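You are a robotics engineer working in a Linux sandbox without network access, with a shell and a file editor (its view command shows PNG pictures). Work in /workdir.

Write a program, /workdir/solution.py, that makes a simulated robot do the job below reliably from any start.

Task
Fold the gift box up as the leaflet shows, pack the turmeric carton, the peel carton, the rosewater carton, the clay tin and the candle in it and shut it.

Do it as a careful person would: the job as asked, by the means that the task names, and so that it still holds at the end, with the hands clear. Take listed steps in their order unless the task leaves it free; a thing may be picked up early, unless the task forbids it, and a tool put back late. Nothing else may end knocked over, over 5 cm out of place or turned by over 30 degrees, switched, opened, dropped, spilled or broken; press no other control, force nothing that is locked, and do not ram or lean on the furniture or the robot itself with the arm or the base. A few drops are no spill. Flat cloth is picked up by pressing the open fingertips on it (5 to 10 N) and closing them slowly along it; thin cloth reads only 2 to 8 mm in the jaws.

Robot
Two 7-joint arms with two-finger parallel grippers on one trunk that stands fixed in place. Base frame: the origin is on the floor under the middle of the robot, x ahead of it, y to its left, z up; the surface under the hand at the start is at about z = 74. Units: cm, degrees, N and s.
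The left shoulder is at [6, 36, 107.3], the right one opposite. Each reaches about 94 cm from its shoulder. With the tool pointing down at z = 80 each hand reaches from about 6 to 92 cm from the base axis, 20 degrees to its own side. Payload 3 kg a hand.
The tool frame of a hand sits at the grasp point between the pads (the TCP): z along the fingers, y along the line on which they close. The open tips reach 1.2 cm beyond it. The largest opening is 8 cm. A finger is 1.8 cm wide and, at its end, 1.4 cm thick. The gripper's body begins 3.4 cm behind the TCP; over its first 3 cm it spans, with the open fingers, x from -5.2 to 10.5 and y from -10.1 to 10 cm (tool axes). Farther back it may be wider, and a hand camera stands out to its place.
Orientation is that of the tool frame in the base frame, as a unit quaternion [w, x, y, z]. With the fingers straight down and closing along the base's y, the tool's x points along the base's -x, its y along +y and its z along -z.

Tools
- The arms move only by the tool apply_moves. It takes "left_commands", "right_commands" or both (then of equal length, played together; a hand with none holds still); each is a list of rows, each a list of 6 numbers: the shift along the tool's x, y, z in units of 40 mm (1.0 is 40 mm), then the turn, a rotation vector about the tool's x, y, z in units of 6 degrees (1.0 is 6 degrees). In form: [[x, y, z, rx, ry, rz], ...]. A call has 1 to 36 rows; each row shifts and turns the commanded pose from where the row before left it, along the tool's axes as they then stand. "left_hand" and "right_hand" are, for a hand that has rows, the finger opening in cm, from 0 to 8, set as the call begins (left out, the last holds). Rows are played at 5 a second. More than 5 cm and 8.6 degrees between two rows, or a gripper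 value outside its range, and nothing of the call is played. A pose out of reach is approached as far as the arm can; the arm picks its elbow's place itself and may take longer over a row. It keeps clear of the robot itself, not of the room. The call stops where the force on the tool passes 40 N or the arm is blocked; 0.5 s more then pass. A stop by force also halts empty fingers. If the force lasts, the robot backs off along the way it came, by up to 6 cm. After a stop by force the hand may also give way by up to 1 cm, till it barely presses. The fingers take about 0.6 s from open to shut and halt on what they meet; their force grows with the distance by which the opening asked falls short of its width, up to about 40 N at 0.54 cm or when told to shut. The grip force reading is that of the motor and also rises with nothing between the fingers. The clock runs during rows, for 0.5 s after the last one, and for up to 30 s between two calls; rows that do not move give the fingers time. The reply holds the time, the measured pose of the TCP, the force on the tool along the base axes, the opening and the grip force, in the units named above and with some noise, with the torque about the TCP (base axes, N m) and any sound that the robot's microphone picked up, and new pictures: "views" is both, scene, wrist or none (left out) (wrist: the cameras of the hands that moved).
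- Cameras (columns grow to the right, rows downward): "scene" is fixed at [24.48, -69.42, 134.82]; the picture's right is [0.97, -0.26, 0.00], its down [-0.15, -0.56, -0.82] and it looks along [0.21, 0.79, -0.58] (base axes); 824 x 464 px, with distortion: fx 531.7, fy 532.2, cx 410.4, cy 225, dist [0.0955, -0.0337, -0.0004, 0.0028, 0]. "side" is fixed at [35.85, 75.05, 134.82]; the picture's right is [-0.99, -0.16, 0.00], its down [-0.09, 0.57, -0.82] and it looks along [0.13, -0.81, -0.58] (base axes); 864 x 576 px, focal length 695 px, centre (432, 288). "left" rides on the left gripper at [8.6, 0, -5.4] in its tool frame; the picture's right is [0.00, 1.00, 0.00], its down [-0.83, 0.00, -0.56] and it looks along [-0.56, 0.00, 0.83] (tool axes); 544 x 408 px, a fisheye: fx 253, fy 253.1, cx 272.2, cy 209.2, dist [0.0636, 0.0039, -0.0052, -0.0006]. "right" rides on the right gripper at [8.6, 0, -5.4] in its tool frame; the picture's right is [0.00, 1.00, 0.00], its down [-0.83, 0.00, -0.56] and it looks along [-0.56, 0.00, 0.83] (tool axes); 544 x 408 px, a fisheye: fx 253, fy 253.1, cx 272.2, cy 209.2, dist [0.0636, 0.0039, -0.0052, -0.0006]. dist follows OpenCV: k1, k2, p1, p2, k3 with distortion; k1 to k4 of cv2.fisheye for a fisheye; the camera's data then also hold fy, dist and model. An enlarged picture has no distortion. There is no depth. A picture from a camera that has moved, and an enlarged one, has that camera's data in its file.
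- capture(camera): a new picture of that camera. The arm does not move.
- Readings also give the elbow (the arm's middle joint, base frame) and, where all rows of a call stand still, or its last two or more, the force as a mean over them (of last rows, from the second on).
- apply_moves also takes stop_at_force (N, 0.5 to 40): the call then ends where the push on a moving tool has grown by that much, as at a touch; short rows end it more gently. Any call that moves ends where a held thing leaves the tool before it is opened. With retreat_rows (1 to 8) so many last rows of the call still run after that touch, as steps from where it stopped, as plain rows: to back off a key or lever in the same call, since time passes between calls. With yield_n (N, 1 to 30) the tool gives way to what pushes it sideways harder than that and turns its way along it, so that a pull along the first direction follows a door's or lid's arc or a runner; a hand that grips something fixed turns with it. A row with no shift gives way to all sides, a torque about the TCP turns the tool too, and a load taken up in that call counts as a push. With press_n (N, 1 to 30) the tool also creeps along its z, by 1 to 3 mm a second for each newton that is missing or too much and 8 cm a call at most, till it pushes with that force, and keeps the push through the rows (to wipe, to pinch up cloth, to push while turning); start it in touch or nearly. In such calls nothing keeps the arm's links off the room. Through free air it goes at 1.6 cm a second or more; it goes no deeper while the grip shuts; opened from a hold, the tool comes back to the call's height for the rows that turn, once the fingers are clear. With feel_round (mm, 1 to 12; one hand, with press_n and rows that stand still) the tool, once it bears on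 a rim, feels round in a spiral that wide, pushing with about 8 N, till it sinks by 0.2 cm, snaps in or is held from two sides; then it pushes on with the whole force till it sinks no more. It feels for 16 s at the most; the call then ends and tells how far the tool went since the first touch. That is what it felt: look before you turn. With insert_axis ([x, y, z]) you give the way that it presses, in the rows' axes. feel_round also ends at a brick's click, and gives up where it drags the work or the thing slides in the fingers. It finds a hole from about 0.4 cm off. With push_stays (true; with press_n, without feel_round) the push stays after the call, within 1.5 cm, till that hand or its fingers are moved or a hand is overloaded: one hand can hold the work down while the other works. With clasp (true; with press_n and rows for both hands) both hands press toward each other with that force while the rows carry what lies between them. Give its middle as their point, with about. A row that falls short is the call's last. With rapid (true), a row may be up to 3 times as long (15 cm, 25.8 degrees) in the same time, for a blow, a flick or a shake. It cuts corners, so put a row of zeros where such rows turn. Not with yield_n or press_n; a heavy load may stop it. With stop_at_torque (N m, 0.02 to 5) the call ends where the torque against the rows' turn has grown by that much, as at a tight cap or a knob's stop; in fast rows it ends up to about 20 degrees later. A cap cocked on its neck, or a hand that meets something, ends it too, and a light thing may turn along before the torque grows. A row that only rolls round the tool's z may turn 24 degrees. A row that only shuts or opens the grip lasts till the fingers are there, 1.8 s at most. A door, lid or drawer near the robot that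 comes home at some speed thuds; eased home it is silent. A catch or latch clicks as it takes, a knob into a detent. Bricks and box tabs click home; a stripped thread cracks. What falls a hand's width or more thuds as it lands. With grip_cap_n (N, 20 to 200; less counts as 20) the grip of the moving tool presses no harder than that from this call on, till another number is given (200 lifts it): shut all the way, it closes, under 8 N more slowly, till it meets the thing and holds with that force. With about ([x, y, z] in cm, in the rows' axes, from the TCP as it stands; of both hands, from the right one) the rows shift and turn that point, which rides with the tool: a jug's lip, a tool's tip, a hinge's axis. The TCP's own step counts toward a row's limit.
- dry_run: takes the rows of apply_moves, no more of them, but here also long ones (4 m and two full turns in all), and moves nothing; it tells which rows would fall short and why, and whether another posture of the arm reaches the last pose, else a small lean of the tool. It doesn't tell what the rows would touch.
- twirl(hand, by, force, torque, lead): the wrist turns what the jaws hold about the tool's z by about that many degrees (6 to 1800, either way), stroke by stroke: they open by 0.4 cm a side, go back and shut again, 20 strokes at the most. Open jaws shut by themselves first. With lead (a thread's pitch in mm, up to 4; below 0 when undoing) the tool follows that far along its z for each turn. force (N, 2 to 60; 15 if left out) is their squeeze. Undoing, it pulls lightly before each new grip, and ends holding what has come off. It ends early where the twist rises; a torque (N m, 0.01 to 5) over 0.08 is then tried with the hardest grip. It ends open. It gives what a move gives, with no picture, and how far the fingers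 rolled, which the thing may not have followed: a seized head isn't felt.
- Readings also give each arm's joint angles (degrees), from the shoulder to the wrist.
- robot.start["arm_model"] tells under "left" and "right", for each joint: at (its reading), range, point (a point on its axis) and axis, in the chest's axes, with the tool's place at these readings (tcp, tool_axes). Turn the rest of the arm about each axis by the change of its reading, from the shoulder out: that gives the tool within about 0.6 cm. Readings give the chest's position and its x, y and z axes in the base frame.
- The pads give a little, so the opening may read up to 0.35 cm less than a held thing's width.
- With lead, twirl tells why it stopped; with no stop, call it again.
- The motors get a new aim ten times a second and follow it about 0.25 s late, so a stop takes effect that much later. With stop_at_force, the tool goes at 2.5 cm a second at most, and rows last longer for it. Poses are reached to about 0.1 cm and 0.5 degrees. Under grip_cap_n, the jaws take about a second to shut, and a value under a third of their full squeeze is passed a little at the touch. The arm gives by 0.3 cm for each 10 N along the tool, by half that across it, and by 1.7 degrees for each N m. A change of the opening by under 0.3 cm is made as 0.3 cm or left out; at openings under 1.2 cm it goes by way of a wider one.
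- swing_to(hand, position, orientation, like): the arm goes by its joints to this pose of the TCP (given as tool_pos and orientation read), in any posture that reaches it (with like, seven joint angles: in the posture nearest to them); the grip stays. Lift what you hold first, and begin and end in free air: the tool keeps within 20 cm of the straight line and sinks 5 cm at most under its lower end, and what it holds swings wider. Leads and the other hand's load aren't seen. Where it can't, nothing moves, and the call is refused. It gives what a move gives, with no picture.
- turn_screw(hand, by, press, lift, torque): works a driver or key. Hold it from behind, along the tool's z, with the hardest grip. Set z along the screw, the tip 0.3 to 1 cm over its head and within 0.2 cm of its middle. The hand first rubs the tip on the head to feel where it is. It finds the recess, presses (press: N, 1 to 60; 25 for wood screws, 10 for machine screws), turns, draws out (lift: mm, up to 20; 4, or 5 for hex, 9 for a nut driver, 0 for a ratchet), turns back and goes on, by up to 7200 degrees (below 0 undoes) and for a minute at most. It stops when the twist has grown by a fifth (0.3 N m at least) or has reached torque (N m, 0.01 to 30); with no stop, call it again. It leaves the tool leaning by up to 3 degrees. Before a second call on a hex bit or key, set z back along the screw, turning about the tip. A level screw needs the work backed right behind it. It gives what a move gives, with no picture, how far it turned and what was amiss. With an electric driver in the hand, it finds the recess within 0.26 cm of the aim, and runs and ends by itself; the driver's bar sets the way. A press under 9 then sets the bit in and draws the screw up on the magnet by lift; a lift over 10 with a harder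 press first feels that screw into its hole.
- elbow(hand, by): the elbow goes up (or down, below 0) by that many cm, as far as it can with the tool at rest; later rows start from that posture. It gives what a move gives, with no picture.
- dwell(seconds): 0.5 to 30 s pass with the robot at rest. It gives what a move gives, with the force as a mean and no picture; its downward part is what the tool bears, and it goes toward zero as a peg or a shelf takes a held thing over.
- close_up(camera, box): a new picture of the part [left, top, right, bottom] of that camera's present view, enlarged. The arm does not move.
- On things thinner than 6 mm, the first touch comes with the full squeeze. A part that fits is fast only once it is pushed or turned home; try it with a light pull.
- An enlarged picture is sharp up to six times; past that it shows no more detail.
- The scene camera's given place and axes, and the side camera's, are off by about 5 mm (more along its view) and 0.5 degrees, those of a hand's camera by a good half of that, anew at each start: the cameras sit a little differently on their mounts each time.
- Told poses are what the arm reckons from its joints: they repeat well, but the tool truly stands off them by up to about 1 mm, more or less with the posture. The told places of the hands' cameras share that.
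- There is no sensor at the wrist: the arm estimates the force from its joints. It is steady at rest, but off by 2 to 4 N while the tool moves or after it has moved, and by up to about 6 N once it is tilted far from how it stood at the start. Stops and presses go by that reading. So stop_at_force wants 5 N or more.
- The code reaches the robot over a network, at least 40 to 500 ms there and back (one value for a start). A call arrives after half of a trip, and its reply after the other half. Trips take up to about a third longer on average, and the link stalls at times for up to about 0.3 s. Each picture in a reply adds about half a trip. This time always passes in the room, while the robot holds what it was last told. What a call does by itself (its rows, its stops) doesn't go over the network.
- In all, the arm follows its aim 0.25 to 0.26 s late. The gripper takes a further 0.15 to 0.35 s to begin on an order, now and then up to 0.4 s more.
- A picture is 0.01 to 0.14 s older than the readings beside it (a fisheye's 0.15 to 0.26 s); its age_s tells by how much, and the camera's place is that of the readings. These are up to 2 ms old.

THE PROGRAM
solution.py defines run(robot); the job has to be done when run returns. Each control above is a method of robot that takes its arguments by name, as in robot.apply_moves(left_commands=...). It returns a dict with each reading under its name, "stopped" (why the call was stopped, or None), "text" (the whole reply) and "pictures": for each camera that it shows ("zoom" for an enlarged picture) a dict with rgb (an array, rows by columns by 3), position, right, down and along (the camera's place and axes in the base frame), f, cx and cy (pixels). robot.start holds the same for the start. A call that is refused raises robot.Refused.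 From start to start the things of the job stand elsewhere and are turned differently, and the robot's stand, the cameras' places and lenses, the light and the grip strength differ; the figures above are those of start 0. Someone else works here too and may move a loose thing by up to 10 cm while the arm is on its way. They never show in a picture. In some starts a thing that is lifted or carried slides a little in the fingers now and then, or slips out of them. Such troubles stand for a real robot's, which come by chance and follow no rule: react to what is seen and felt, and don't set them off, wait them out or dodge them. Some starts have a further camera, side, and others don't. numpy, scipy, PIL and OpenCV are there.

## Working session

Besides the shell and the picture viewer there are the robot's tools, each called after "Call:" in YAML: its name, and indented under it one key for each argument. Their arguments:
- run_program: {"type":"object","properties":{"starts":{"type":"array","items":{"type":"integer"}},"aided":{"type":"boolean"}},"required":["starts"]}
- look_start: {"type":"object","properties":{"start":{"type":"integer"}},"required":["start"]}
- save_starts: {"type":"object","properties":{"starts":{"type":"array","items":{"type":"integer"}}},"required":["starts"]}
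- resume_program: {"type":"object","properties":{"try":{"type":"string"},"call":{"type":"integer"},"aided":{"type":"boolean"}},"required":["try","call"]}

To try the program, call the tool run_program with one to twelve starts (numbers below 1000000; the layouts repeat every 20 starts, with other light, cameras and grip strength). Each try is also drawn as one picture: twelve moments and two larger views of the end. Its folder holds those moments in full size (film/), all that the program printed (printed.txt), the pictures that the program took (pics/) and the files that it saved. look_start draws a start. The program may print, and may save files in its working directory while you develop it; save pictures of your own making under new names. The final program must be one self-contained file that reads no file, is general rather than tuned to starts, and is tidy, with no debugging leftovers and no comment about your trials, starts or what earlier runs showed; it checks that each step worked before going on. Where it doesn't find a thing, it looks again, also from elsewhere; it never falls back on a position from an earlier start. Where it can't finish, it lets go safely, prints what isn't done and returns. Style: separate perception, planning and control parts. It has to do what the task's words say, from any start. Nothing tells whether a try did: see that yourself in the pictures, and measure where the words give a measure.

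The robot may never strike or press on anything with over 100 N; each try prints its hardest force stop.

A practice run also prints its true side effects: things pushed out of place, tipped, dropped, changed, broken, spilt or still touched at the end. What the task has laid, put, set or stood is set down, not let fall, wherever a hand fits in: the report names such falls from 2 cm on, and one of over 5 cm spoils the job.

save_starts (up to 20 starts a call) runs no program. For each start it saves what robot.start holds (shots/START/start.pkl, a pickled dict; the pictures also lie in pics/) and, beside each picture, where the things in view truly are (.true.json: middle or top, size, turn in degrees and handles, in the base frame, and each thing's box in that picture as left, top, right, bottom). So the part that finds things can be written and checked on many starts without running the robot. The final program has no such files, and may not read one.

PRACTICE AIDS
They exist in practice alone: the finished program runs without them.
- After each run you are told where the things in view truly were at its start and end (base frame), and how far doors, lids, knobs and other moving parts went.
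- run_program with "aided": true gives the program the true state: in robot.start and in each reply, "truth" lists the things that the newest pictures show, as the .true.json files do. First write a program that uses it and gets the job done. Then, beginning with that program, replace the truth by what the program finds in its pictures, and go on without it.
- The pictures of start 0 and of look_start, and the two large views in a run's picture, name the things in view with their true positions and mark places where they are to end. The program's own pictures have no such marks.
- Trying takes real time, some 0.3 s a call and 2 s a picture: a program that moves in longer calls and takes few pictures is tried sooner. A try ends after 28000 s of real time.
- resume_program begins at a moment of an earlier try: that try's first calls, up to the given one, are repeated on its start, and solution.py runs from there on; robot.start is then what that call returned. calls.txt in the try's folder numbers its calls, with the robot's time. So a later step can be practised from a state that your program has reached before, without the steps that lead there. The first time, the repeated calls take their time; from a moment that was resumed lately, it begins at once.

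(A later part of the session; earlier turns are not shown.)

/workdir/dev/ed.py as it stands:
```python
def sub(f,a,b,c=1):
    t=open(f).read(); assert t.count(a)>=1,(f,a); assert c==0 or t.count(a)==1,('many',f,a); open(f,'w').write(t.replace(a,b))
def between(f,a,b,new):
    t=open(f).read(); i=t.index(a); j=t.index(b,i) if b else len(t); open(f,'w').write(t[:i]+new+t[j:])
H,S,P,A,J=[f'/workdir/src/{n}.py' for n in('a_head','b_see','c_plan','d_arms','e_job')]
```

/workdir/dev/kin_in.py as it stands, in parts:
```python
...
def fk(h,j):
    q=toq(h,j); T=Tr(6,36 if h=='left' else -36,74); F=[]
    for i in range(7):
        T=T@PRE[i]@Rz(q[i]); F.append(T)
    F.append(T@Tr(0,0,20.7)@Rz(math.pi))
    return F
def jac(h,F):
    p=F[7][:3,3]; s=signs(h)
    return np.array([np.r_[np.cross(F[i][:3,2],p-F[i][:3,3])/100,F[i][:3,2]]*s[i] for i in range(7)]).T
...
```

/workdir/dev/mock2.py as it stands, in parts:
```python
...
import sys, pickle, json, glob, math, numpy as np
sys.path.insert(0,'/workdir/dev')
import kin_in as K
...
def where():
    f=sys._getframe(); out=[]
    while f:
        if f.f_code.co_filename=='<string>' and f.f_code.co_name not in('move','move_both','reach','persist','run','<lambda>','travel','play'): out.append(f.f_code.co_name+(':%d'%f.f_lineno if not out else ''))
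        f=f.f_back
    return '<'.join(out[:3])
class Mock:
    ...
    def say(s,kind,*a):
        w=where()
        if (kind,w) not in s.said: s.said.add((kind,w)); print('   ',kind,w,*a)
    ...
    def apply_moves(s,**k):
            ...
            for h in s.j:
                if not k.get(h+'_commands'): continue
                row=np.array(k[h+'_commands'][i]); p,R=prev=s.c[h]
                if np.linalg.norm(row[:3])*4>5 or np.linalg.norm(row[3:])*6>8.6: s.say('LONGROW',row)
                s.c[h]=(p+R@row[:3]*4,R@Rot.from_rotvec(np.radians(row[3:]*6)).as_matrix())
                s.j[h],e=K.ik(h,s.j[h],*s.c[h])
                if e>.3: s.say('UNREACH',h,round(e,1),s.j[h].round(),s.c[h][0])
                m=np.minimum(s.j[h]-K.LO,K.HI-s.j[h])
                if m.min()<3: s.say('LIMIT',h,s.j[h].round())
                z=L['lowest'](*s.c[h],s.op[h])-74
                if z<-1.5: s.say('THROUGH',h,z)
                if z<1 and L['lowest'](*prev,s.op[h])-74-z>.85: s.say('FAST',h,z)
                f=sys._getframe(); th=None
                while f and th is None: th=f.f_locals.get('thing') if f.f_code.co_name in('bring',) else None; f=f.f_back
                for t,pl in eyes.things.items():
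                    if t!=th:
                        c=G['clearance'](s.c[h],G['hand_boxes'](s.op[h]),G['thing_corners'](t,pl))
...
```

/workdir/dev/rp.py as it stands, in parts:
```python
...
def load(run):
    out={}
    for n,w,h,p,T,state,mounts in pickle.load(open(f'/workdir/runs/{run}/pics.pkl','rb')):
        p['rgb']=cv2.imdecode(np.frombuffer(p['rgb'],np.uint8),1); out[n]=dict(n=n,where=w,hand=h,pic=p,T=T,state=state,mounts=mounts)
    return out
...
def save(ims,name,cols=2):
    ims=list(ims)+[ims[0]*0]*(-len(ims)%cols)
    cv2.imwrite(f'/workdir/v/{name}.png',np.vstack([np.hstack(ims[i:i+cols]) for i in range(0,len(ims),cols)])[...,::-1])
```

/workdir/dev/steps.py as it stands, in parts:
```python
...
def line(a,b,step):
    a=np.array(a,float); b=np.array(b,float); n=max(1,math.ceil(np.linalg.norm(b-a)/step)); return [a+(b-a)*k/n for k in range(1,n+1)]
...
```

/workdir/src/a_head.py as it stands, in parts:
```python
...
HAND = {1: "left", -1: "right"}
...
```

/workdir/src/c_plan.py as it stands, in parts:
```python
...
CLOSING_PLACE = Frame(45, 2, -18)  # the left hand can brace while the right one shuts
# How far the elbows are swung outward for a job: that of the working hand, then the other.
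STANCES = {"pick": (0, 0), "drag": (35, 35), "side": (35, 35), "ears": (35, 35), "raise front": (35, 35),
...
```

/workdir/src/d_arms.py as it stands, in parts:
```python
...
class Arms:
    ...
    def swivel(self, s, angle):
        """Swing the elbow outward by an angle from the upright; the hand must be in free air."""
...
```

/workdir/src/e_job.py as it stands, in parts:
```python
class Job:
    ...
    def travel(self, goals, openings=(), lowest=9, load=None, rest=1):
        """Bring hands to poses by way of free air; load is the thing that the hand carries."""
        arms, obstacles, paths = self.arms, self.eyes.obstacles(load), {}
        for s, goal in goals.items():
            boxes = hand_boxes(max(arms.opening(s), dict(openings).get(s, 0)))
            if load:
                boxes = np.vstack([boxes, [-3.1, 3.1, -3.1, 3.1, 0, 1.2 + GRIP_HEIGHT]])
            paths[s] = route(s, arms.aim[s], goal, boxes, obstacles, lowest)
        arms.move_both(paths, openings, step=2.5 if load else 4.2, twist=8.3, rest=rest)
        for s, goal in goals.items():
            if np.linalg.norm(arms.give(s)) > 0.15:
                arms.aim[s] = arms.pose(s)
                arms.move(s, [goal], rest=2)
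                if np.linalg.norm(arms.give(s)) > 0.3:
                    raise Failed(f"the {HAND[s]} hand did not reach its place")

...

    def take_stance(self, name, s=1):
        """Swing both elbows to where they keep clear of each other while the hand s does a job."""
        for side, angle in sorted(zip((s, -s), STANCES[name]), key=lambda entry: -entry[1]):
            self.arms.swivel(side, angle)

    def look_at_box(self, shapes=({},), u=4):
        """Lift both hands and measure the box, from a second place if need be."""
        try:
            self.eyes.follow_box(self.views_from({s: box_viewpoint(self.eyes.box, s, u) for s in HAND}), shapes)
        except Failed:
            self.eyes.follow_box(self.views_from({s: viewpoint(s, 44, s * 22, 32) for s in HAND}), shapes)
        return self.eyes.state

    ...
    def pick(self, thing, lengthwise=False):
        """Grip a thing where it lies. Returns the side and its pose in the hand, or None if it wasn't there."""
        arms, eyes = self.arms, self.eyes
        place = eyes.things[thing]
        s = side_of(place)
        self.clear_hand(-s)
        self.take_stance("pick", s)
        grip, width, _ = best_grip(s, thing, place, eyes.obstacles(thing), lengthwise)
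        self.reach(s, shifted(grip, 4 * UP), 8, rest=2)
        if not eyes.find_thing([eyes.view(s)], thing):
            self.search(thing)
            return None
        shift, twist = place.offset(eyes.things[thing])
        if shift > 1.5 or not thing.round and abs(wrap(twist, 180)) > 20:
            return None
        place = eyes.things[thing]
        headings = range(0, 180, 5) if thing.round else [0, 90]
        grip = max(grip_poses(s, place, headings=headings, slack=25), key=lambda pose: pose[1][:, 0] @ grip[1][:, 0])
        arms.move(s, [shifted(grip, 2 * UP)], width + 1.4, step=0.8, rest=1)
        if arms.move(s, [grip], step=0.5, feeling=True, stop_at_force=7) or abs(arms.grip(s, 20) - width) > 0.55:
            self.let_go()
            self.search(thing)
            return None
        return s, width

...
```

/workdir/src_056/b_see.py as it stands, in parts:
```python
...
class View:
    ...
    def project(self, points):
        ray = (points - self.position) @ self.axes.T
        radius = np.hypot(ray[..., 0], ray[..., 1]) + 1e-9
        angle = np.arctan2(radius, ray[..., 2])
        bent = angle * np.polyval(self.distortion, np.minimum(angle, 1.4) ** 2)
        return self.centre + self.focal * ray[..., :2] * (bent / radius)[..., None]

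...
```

```bash
cd /workdir && python3 - <<'E'
import sys; sys.path.insert(0,'/workdir/dev')
from ed import *
import re
between(P,'# How far the elbows','GRIP_HEIGHT','ELBOWS_OUT = 65  # keeps the forearms apart while both hands work on the box\n')
between(J,'    def take_stance(','    def look_at_box(','''    def spread_elbows(self):
        for s in HAND:
            self.arms.swivel(s, ELBOWS_OUT)

''')
t=open(J).read()
t=t.replace('self.take_stance("pick", s)','arms.swivel(s, 0)')
t=re.sub(r'self\.take_stance\(.*\)','self.spread_elbows()',t)
open(J,'w').write(t)
sub('/workdir/dev/mock2.py',"                if m.min()<3:","                sv=np.linalg.svd(K.jac(h,K.fk(h,s.j[h])))[1][5]\n                if sv<.04: s.say('SING',h,round(sv,3),s.j[h].round())\n                if m.min()<5:")
E
python3 dev/mock2.py 3 2 17 0 15; python3 - <<'E'
from PIL import Image
a=Image.open('/workdir/start0/pics/000_scene.png'); b=Image.open('/workdir/start0/pics/000_side.png').resize((696,464))
m=Image.new('RGB',(a.width+b.width,464)); m.paste(a,(0,0)); m.paste(b,(a.width,0)); m.save('/workdir/v/two.png')
E
```

```text
start 3
    aside turmeric carton 52 15 -> 62 20
    aside candle 56 -22 -> 55 -24
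    STAND slide:1107<place_blank right 0.91
    STAND slide:1109<place_blank right 0.67
    STAND slide:1110<place_blank right 0.0
    GAP lift_edge:1225<fold<fold_flap 0.8 ['right', array([ -4.,  -4., -10.]), 'box', np.int64(0)]
    STAND hold_down:1216<fold<fold_ears left 0.9
    STAND raise_back_wall:1414<fold_back left 0.82
    STAND raise_back_wall:1415<fold_back left 0.58
    STAND raise_back_wall:1417<fold_back left 0.16
The box is folded, packed and shut.
    calls 280 pictures 63 time 783
start 2
    aside turmeric carton 32 10 -> 57 25
    SING pick:1148<bring<set_aside left 0.035 [-29.   2.  52. 163.  -5.  16. -66.]
    LIMIT pick:1148<bring<set_aside left [ -18.   -5.   55.  170.   19.   14. -108.]
    SING pick:1158<bring<set_aside left 0.035 [ -1.   9.  23. 167. -35.   6. -70.]
    SING carry:1169<bring<set_aside left 0.039 [  3.  11.  17. 166. -41.   5. -65.]
    SING carry:1171<bring<set_aside left 0.039 [  3.  11.  17. 166. -41.   5. -65.]
    LIMIT bring:1203<set_aside<make_room left [ 17.  -2.   1. 169.   0.  13.  18.]
    aside peel carton 33 20 -> 37 26
    LIMIT clear_hand:1124<pick<bring left [ 17.  -7.   1. 169.   1.  18.  18.]
    aside clay tin 40 -24 -> 40 -34
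    aside candle 52 -22 -> 55 -32
    GAP lift_edge:1225<fold<fold_flap 0.8 ['right', array([ -4.,  -4., -10.]), 'box', np.int64(0)]
    STAND hold_down:1216<fold<fold_ears left 0.9
    STAND raise_back_wall:1414<fold_back left 0.82
    STAND raise_back_wall:1415<fold_back left 0.58
    STAND raise_back_wall:1417<fold_back left 0.16
    LIMIT pick:1148<bring<pack left [ 38.  -2. -21. 169.  -4.  13.  21.]
The box is folded, packed and shut.
    calls 316 pictures 76 time 884
start 17
    LIMIT pick:1148<bring<set_aside left [ 17. -16.  26. 170.  17.  25.  31.]
    UNREACH pick:1148<bring<set_aside left 0.6 [ 16. -14.  33. 174.  24.  18.  53.] [28.  16.7 84.9]
    SING pick:1148<bring<set_aside left 0.013 [ 12.   2.  24. 174. -20.   2. 100.]
    SING pick:1158<bring<set_aside left 0.018 [ 20.   5.  12. 174. -38.   2. 113.]
    LIMIT pick:1158<bring<set_aside left [ 20.   5.  12. 174. -38.   2. 113.]
    SING pick:1159<bring<set_aside left 0.035 [ 44.  11. -13. 172. -45.  -4. 119.]
    LIMIT pick:1159<bring<set_aside left [ 44.  11. -13. 172. -45.  -4. 119.]
    LIMIT grip:971<pick<bring left [ 52.  16. -20. 170. -43.  -8. 119.]
    LIMIT carry:1169<bring<set_aside left [ 48.  13. -17. 171. -44.  -6. 119.]
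    SING carry:1169<bring<set_aside left 0.033 [ 42.  10. -11. 172. -44.  -3. 118.]
    SING carry:1171<bring<set_aside left 0.026 [ 34.   7.  -2. 173. -41.  -0. 115.]
    LIMIT carry:1171<bring<set_aside left [ 34.   7.  -2. 173. -41.  -0. 115.]
    aside turmeric carton 26 17 -> 42 28
    aside clay tin 44 -16 -> 44 -23
    GAP lift_edge:1225<fold<fold_flap 0.8 ['right', array([ -4.,  -4., -10.]), 'box', np.int64(0)]
    STAND hold_down:1216<fold<fold_ears left 0.9
    STAND raise_back_wall:1414<fold_back left 0.82
    STAND raise_back_wall:1415<fold_back left 0.58
    STAND raise_back_wall:1417<fold_back left 0.16
    LIMIT pick:1148<bring<pack left [ 24.  -5.  -1. 171.  -1.  14. -43.]
    UNREACH pick:1148<bring<pack left 1.8 [ 22.  -8.  -5. 174.  -3.  12. -54.] [33.5 27.  83.3]
    SING pick:1148<bring<pack left 0.028 [ 22.   1.  -8. 174.   3.   2. -71.]
    UNREACH pick:1158<bring<pack left 3.7 [ 17.   3.   1. 174.  14.  -0. -79.] [32.1 30.  79.2]
    SING pick:1158<bring<pack left 0.027 [ 17.   3.   1. 174.  14.  -0. -79.]
    LIMIT pick:1158<bring<pack left [ 17.   3.   1. 174.  14.  -0. -79.]
    UNREACH pick:1159<bring<pack left 1.5 [  8.  10.  11. 174.  20.  -5. -83.] [32.1 30.  77.4]
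    LIMIT pick:1159<bring<pack left [  8.  10.  11. 174.  20.  -5. -83.]
    UNREACH carry:1169<bring<pack left 0.8 [  7.  12.  12. 174.  20.  -7. -84.] [32.1 30.  76.7]
    LIMIT carry:1169<bring<pack left [  7.  12.  12. 174.  20.  -7. -84.]
    SING carry:1169<bring<pack left 0.039 [ 12.   6.   8. 174.  23.  -2. -85.]
    UNREACH carry:1171<bring<pack left 2.2 [ 12.   6.   8. 174.  24.  -2. -86.] [32.1 30.  78.5]
    SING carry:1171<bring<pack left 0.038 [ 12.   6.   8. 174.  24.  -2. -86.]
    LIMIT carry:1171<bring<pack left [ 12.   6.   8. 174.  24.  -2. -86.]
The box is folded, packed and shut.
    calls 283 pictures 63 time 797
start 0
    GAP slide:1107<place_blank 0.0 ['right', array([-2.6,  8.8, -8. ]), 'box', np.int64(9)]
    LINK slide:1107<place_blank (2.8, 'L8.26', 'L5.9')
    LINK slide:1109<place_blank (2.8, 'L8.26', 'L5.9')
    LINK slide:1110<place_blank (2.8, 'L8.26', 'L5.9')
    GAP lift_edge:1225<fold<fold_flap 0.8 ['right', array([ -4.,  -4., -10.]), 'box', np.int64(0)]
    STAND hold_down:1216<fold<fold_ears left 0.9
    STAND raise_back_wall:1414<fold_back left 0.82
    STAND raise_back_wall:1415<fold_back left 0.58
    STAND raise_back_wall:1417<fold_back left 0.16
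    LIMIT pick:1148<bring<pack left [ 35.  -3. -22. 169.  -4.  13.  42.]
    UNREACH pick:1148<bring<pack right 2.1 [ 17. -18.   7. 174.  13.  22. -42.] [ 33.4 -25.4  87. ]
    SING pick:1148<bring<pack right 0.03 [ 12.  -1.  18. 174.  12.   1. -20.]
    UNREACH pick:1158<bring<pack right 5.4 [ 25.   2.  -7. 174. -23.  -1.   2.] [ 29.1 -24.7  79.2]
    SING pick:1158<bring<pack right 0.02 [ 25.   2.  -7. 174. -23.  -1.   2.]
    LIMIT pick:1158<bring<pack right [ 25.   2.  -7. 174. -23.  -1.   2.]
    UNREACH pick:1159<bring<pack right 1.8 [ 37.  10. -22. 174. -36.  -7.  13.] [ 29.1 -24.7  77.3]
    LIMIT pick:1159<bring<pack right [ 37.  10. -22. 174. -36.  -7.  13.]
    LIMIT grip:971<pick<bring right [ 40.  16. -24. 174. -36. -11.  14.]
    UNREACH carry:1169<bring<pack right 0.9 [ 39.  13. -24. 174. -38.  -9.  15.] [ 29.1 -24.7  76.7]
    LIMIT carry:1169<bring<pack right [ 39.  13. -24. 174. -38.  -9.  15.]
    SING carry:1169<bring<pack right 0.026 [ 29.   6. -16. 174. -41.  -3.  16.]
    UNREACH carry:1171<bring<pack right 2.1 [ 29.   6. -16. 174. -43.  -3.  17.] [ 29.1 -24.7  78.4]
    SING carry:1171<bring<pack right 0.025 [ 29.   6. -16. 174. -43.  -3.  17.]
    LIMIT carry:1171<bring<pack right [ 29.   6. -16. 174. -43.  -3.  17.]
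The box is folded, packed and shut.
    calls 260 pictures 59 time 739
start 15
    aside rosewater carton 40 22 -> 39 29
    aside candle 58 -24 -> 60 -27
    GAP views_from:1021<look_at_box<look 0.7 ['right', array([ -1.9, -10.1,  -3.4]), 'box', np.int64(0)]
    GAP lift_edge:1225<fold<fold_flap 0.8 ['right', array([ -4.,  -4., -10.]), 'box', np.int64(0)]
    STAND hold_down:1216<fold<fold_ears left 0.9
    STAND raise_back_wall:1414<fold_back left 0.82
    STAND raise_back_wall:1415<fold_back left 0.58
    STAND raise_back_wall:1417<fold_back left 0.16
    LIMIT pick:1148<bring<pack left [ 22. -12.  -1. 170.   8.  21. -79.]
    UNREACH pick:1148<bring<pack left 2.8 [ 21. -13.   0. 174.   6.  17. -78.] [33.1 25.9 85. ]
    UNREACH pick:1158<bring<pack left 6.5 [ 14.   2.  14. 174.  25.  -1. -92.] [29.7 27.7 79.2]
    SING pick:1158<bring<pack left 0.021 [ 14.   2.  14. 174.  25.  -1. -92.]
    LIMIT pick:1158<bring<pack left [ 14.   2.  14. 174.  25.  -1. -92.]
    UNREACH pick:1159<bring<pack left 2.3 [   5.   11.   27.  174.   41.   -7. -104.] [29.7 27.7 77.4]
    LIMIT pick:1159<bring<pack left [   5.   11.   27.  174.   41.   -7. -104.]
    LIMIT grip:971<pick<bring left [   1.   17.   29.  174.   42.  -12. -106.]
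    UNREACH carry:1169<bring<pack left 0.9 [   2.   14.   29.  174.   44.  -10. -107.] [29.7 27.7 76.7]
    LIMIT carry:1169<bring<pack left [   2.   14.   29.  174.   44.  -10. -107.]
    SING carry:1169<bring<pack left 0.038 [   5.   10.   27.  174.   47.   -6. -109.]
    UNREACH carry:1171<bring<pack left 9.0 [ 12.  -6.  14. 174.  17.   5. -86.] [29.7 27.7 80.9]
    LIMIT carry:1171<bring<pack left [ 12.  -6.  14. 174.  17.   5. -86.]
    SING carry:1171<bring<pack left 0.034 [ -3.   0.  22. 174.  -0.   6. -59.]
    SING pick:1148<bring<pack right 0.039 [  8.  -2.   8. 174.  10.   1. -39.]
    UNREACH grip:971<pick<bring right 2.3 [  1.  15.  18. 174.  24. -11. -50.] [ 30.7 -30.5  75.8]
The box is folded, packed and shut.
    calls 301 pictures 72 time 853
```

View /workdir/v/two.png

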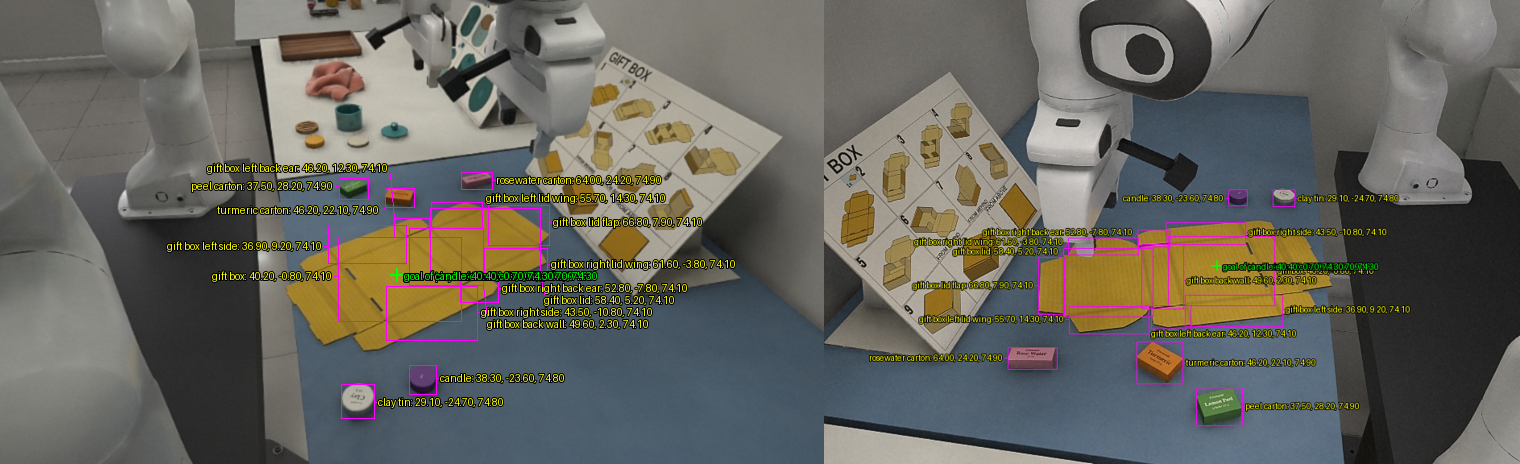

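```bash
cd /workdir && grep -n "def hgap" -B14 -A14 dev/lib.py | cut -c1-220; cat > /tmp/t.py <<'E'
import sys,numpy as np
sys.path.insert(0,'/workdir/dev')
import stance as S, mock2 as M
np.set_printoptions(precision=1,suppress=True,linewidth=220)
G=S.G
m=M.Mock(0); old=m.say
def say(k,*a):
    if k in('GAP','LINK') and 'slide' in M.where(): print(k,a[0],m.c['left'][0],m.c['right'][0],G['wrist_heading'](1,m.c['left'][1]),G['wrist_heading'](-1,m.c['right'][1]),m.op)
m.say=say; G['run'](m)
E
python3 /tmp/t.py | head -12
```

```text
17-    m=1 if h=='left' else -1
18-    return np.array([[-1.9,1.9,-10.1,10.1,-8,-3.4],[-2.6,2.6,-10.1,10.1,-11.5,-8],[-5.2,-1.9,-1.6,1.6,-8.2,-4.6],[7.6,11,-1.3,1.3,-8.4,-5],[2,8,-.5,.5,-9.8,-6.8],
19-      [-1,1,op/2,op/2+1.4,-.6,1.2],[-1,1,-op/2-1.4,-op/2,-.6,1.2],[-1.1,1.1,op/2,op/2+2.6,-3.4,-.6],[-1.1,1.1,-op/2-2.6,-op/2,-3.4,-.6],
20-      [-4.2,4.2,min(0,9.2*m),max(0,9.2*m),-15,-11],[-4,4,-4,4,-19,-10]])
21-_HP={}; WHO=[]
22-def hpoints(h,op):
23-    k=(h,round(op))
24-    if k not in _HP:
25-        out=[]
26-        for b in hboxes(*k):
27-            ax=[np.linspace(b[2*i],b[2*i+1],max(2,int((b[2*i+1]-b[2*i])/1.2)+1)) for i in range(3)]
28-            G=np.stack(np.meshgrid(*ax),-1).reshape(-1,3); e=(np.isclose(G,b[::2])|np.isclose(G,b[1::2])).sum(1); out.append(G[e>=2])
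29-        _HP[k]=np.vstack(out)
30-    return _HP[k]
31:def hgap(pl,ol,pr,orr):
32-    if np.linalg.norm(pl[0]-pr[0])>38: return 9
33-    best=9
34-    for (h,a,oa),(k,b,ob) in((('left',pl,ol),('right',pr,orr)),(('right',pr,orr),('left',pl,ol))):
35-        P=(a[0]+hpoints(h,oa)@a[1].T-b[0])@b[1]; Bx=hboxes(k,ob)
36-        d=np.maximum(np.maximum(Bx[None,:,::2]-P[:,None],P[:,None]-Bx[None,:,1::2]),0)
37-        d=np.sqrt((d*d).sum(-1))
38-        if d.min()<best: i,j=np.unravel_index(d.argmin(),d.shape); best=d.min(); WHO[:]=[h,hpoints(h,oa)[i].round(1),'box',j]
39-    return best
40-STRICT=True
41-class Rig:
42-    def __init__(s,robot):
43-        s.r=robot; s.last=robot.start; s.truth={}
44-        s.cmd={h:s.pose(h) for h in('left','right')}
45-        s.note(robot.start); s.n=0
GAP 0.0 [35.4  0.6 86.2] [52.3 -3.1 89.9] 90.00000000000006 90.00000000000006 {'left': 0.0, 'right': 0.0}
GAP 0.8 [33.5 -2.7 83. ] [54.6 -0.3 87.6] 90.00000000000006 90.00000000000006 {'left': 0.0, 'right': 0.0}
LINK (2.8, 'L8.26', 'L5.9') [33.5 -2.7 78.4] [59.2  5.1 78.4] 90.00000000000006 90.00000000000006 {'left': 0.0, 'right': 0.0}
LINK (2.8, 'L8.26', 'L5.9') [33.5 -2.7 78.4] [59.2  5.1 78.4] 90.00000000000006 90.00000000000006 {'left': 0.0, 'right': 0.0}
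LINK (2.8, 'L8.26', 'L5.9') [33.5 -2.7 77.9] [59.2  5.1 77.9] 90.00000000000006 90.00000000000006 {'left': 0.0, 'right': 0.0}
LINK (2.8, 'L8.26', 'L5.9') [33.5 -2.7 76.9] [59.2  5.1 76.9] 90.00000000000006 90.00000000000006 {'left': 0.0, 'right': 0.0}
LINK (2.8, 'L8.26', 'L5.9') [33.5 -2.7 75.9] [59.2  5.1 75.9] 90.00000000000006 90.00000000000006 {'left': 0.0, 'right': 0.0}
LINK (2.8, 'L8.26', 'L5.9') [33.5 -2.7 75.4] [59.2  5.1 75.4] 90.00000000000006 90.00000000000006 {'left': 0.0, 'right': 0.0}
LINK (2.8, 'L8.26', 'L5.9') [33.5 -2.7 75.4] [59.2  5.1 75.4] 90.00000000000006 90.00000000000006 {'left': 0.0, 'right': 0.0}
The box is folded, packed and shut.
```

```bash
cd /workdir && python3 - <<'E'
import json,glob
names={}
for n in range(20):
    for f in glob.glob(f'shots/{n}/pics/*.true.json'):
        for t in json.load(open(f))['things']: names.setdefault(t['name'],t)
print(list(names))
E
cat dev/ortho.py | head -30; ls shots/3/pics shots/1/pics
```

```text
['gift box', 'turmeric carton', 'gift box inside', 'peel carton', 'rosewater carton', 'clay tin', 'candle', 'gift box left lid wing', 'gift box left back ear', 'gift box right back ear', 'gift box lid', 'gift box right side', 'gift box left side', 'gift box lid flap', 'gift box back wall', 'gift box right lid wing', 'gift box left front ear', 'gift box right front ear', 'gift box front wall', 'dish lid', 'loofah pad', 'gift box wall top', 'box leaflet']
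import numpy as np, cv2, pickle, sys
def project(cam,P):
    d=P-cam['position']; x=d@cam['right']; y=d@cam['down']; z=d@cam['along']
    if cam.get('model')=='fisheye':
        r=np.hypot(x,y)+1e-9; t=np.arctan2(r,z); k=cam['dist']; s=t*(1+k[0]*t**2+k[1]*t**4+k[2]*t**6+k[3]*t**8)/r; ok=t<1.15
        a,b=x*s,y*s
    else:
        ok=z>1; z=np.maximum(z,1); a,b=x/z,y/z; ok&=a*a+b*b<1.2
        if cam.get('dist') is not None:
            k1,k2,p1,p2,k3=cam['dist']; r=a*a+b*b; s=1+k1*r+k2*r*r+k3*r**3
            a,b=a*s+2*p1*a*b+p2*(r+2*a*a),b*s+p1*(r+2*b*b)+2*p2*a*b
    return np.where(ok,cam['cx']+cam['f']*a,-9),np.where(ok,cam['cy']+cam.get('fy',cam['f'])*b,-9)
def ortho(cam,k=3,z=74):
    X,Y=np.meshgrid(np.arange(95,15,-1/k),np.arange(55,-55,-1/k),indexing='ij')
    u,v=project(cam,np.stack([X,Y,X*0+z],-1))
    return cv2.remap(cam['rgb'],u.astype('f4'),v.astype('f4'),cv2.INTER_LINEAR)
if __name__=='__main__':
    T=[]
    for n in range(20):
        s=pickle.load(open(f'shots/{n}/start.pkl','rb')); k=3
        a=ortho(s['pictures']['left']); b=ortho(s['pictures']['right']); im=np.hstack([a[:,:55*k],b[:,55*k:]]).copy()
        for x in(20,40,60,80): cv2.line(im,(0,(95-x)*k),(110*k,(95-x)*k),(255,0,0),1)
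        for y in(-40,-20,0,20,40): cv2.line(im,((55-y)*k,0),((55-y)*k,80*k),(255,0,0),1)
        cv2.putText(im,str(n),(3,16),0,.6,(255,255,0),2); T.append(im)
    cv2.imwrite('v/o.png',np.vstack([np.hstack(T[i:i+5]) for i in range(0,20,5)])[...,::-1])
shots/1/pics:
000_left.json
000_left.png
000_left.true.json
000_right.json
000_right.png
000_right.true.json
000_scene.json
000_scene.png
000_scene.true.json
000_side.json
000_side.png
000_side.true.json

shots/3/pics:
000_left.json
000_left.png
000_left.true.json
000_right.json
000_right.png
000_right.true.json
000_scene.json
000_scene.png
000_scene.true.json
000_side.json
000_side.png
000_side.true.json
```

```bash
cd /workdir && python3 - <<'E'
import json,glob,sys,pickle,numpy as np,cv2
sys.path.insert(0,'dev'); import ortho as O
for n in range(20):
    for f in glob.glob(f'shots/{n}/pics/*.true.json'):
        for t in json.load(open(f))['things']:
            if t['name']=='box leaflet': print(n,{k:v for k,v in t.items() if k not in('name','box')}); break
        else: continue
        break
T=[]
for n in range(20):
    s=pickle.load(open(f'shots/{n}/start.pkl','rb')); k=4
    X,Y=np.meshgrid(np.arange(92,55,-1/k),np.arange(35,-35,-1/k),indexing='ij'); cam=s['pictures']['scene']
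    u,v=O.project(cam,np.stack([X,Y,X*0+74],-1)); im=cv2.remap(cam['rgb'],u.astype('f4'),v.astype('f4'),cv2.INTER_LINEAR)
    im=np.clip(im*1.4,0,255).astype('u1')
    for x in(60,70,80): cv2.line(im,(0,(92-x)*k),(70*k,(92-x)*k),(255,0,0),1)
    for y in(-20,0,20): cv2.line(im,((35-y)*k,0),((35-y)*k,37*k),(255,0,0),1)
    cv2.putText(im,str(n),(3,16),0,.6,(255,255,0),2); T.append(im)
cv2.imwrite('v/o.png',np.vstack([np.hstack(T[i:i+5]) for i in range(0,20,5)])[...,::-1])
E
```

```text
19 {'centre': [84.2, -11.5, 87.3], 'size': [42.0, 19.3, 26.5], 'yaw': -94.0, 'tilt': 0, 'foot_top_z': [74.0, 100.5]}
```

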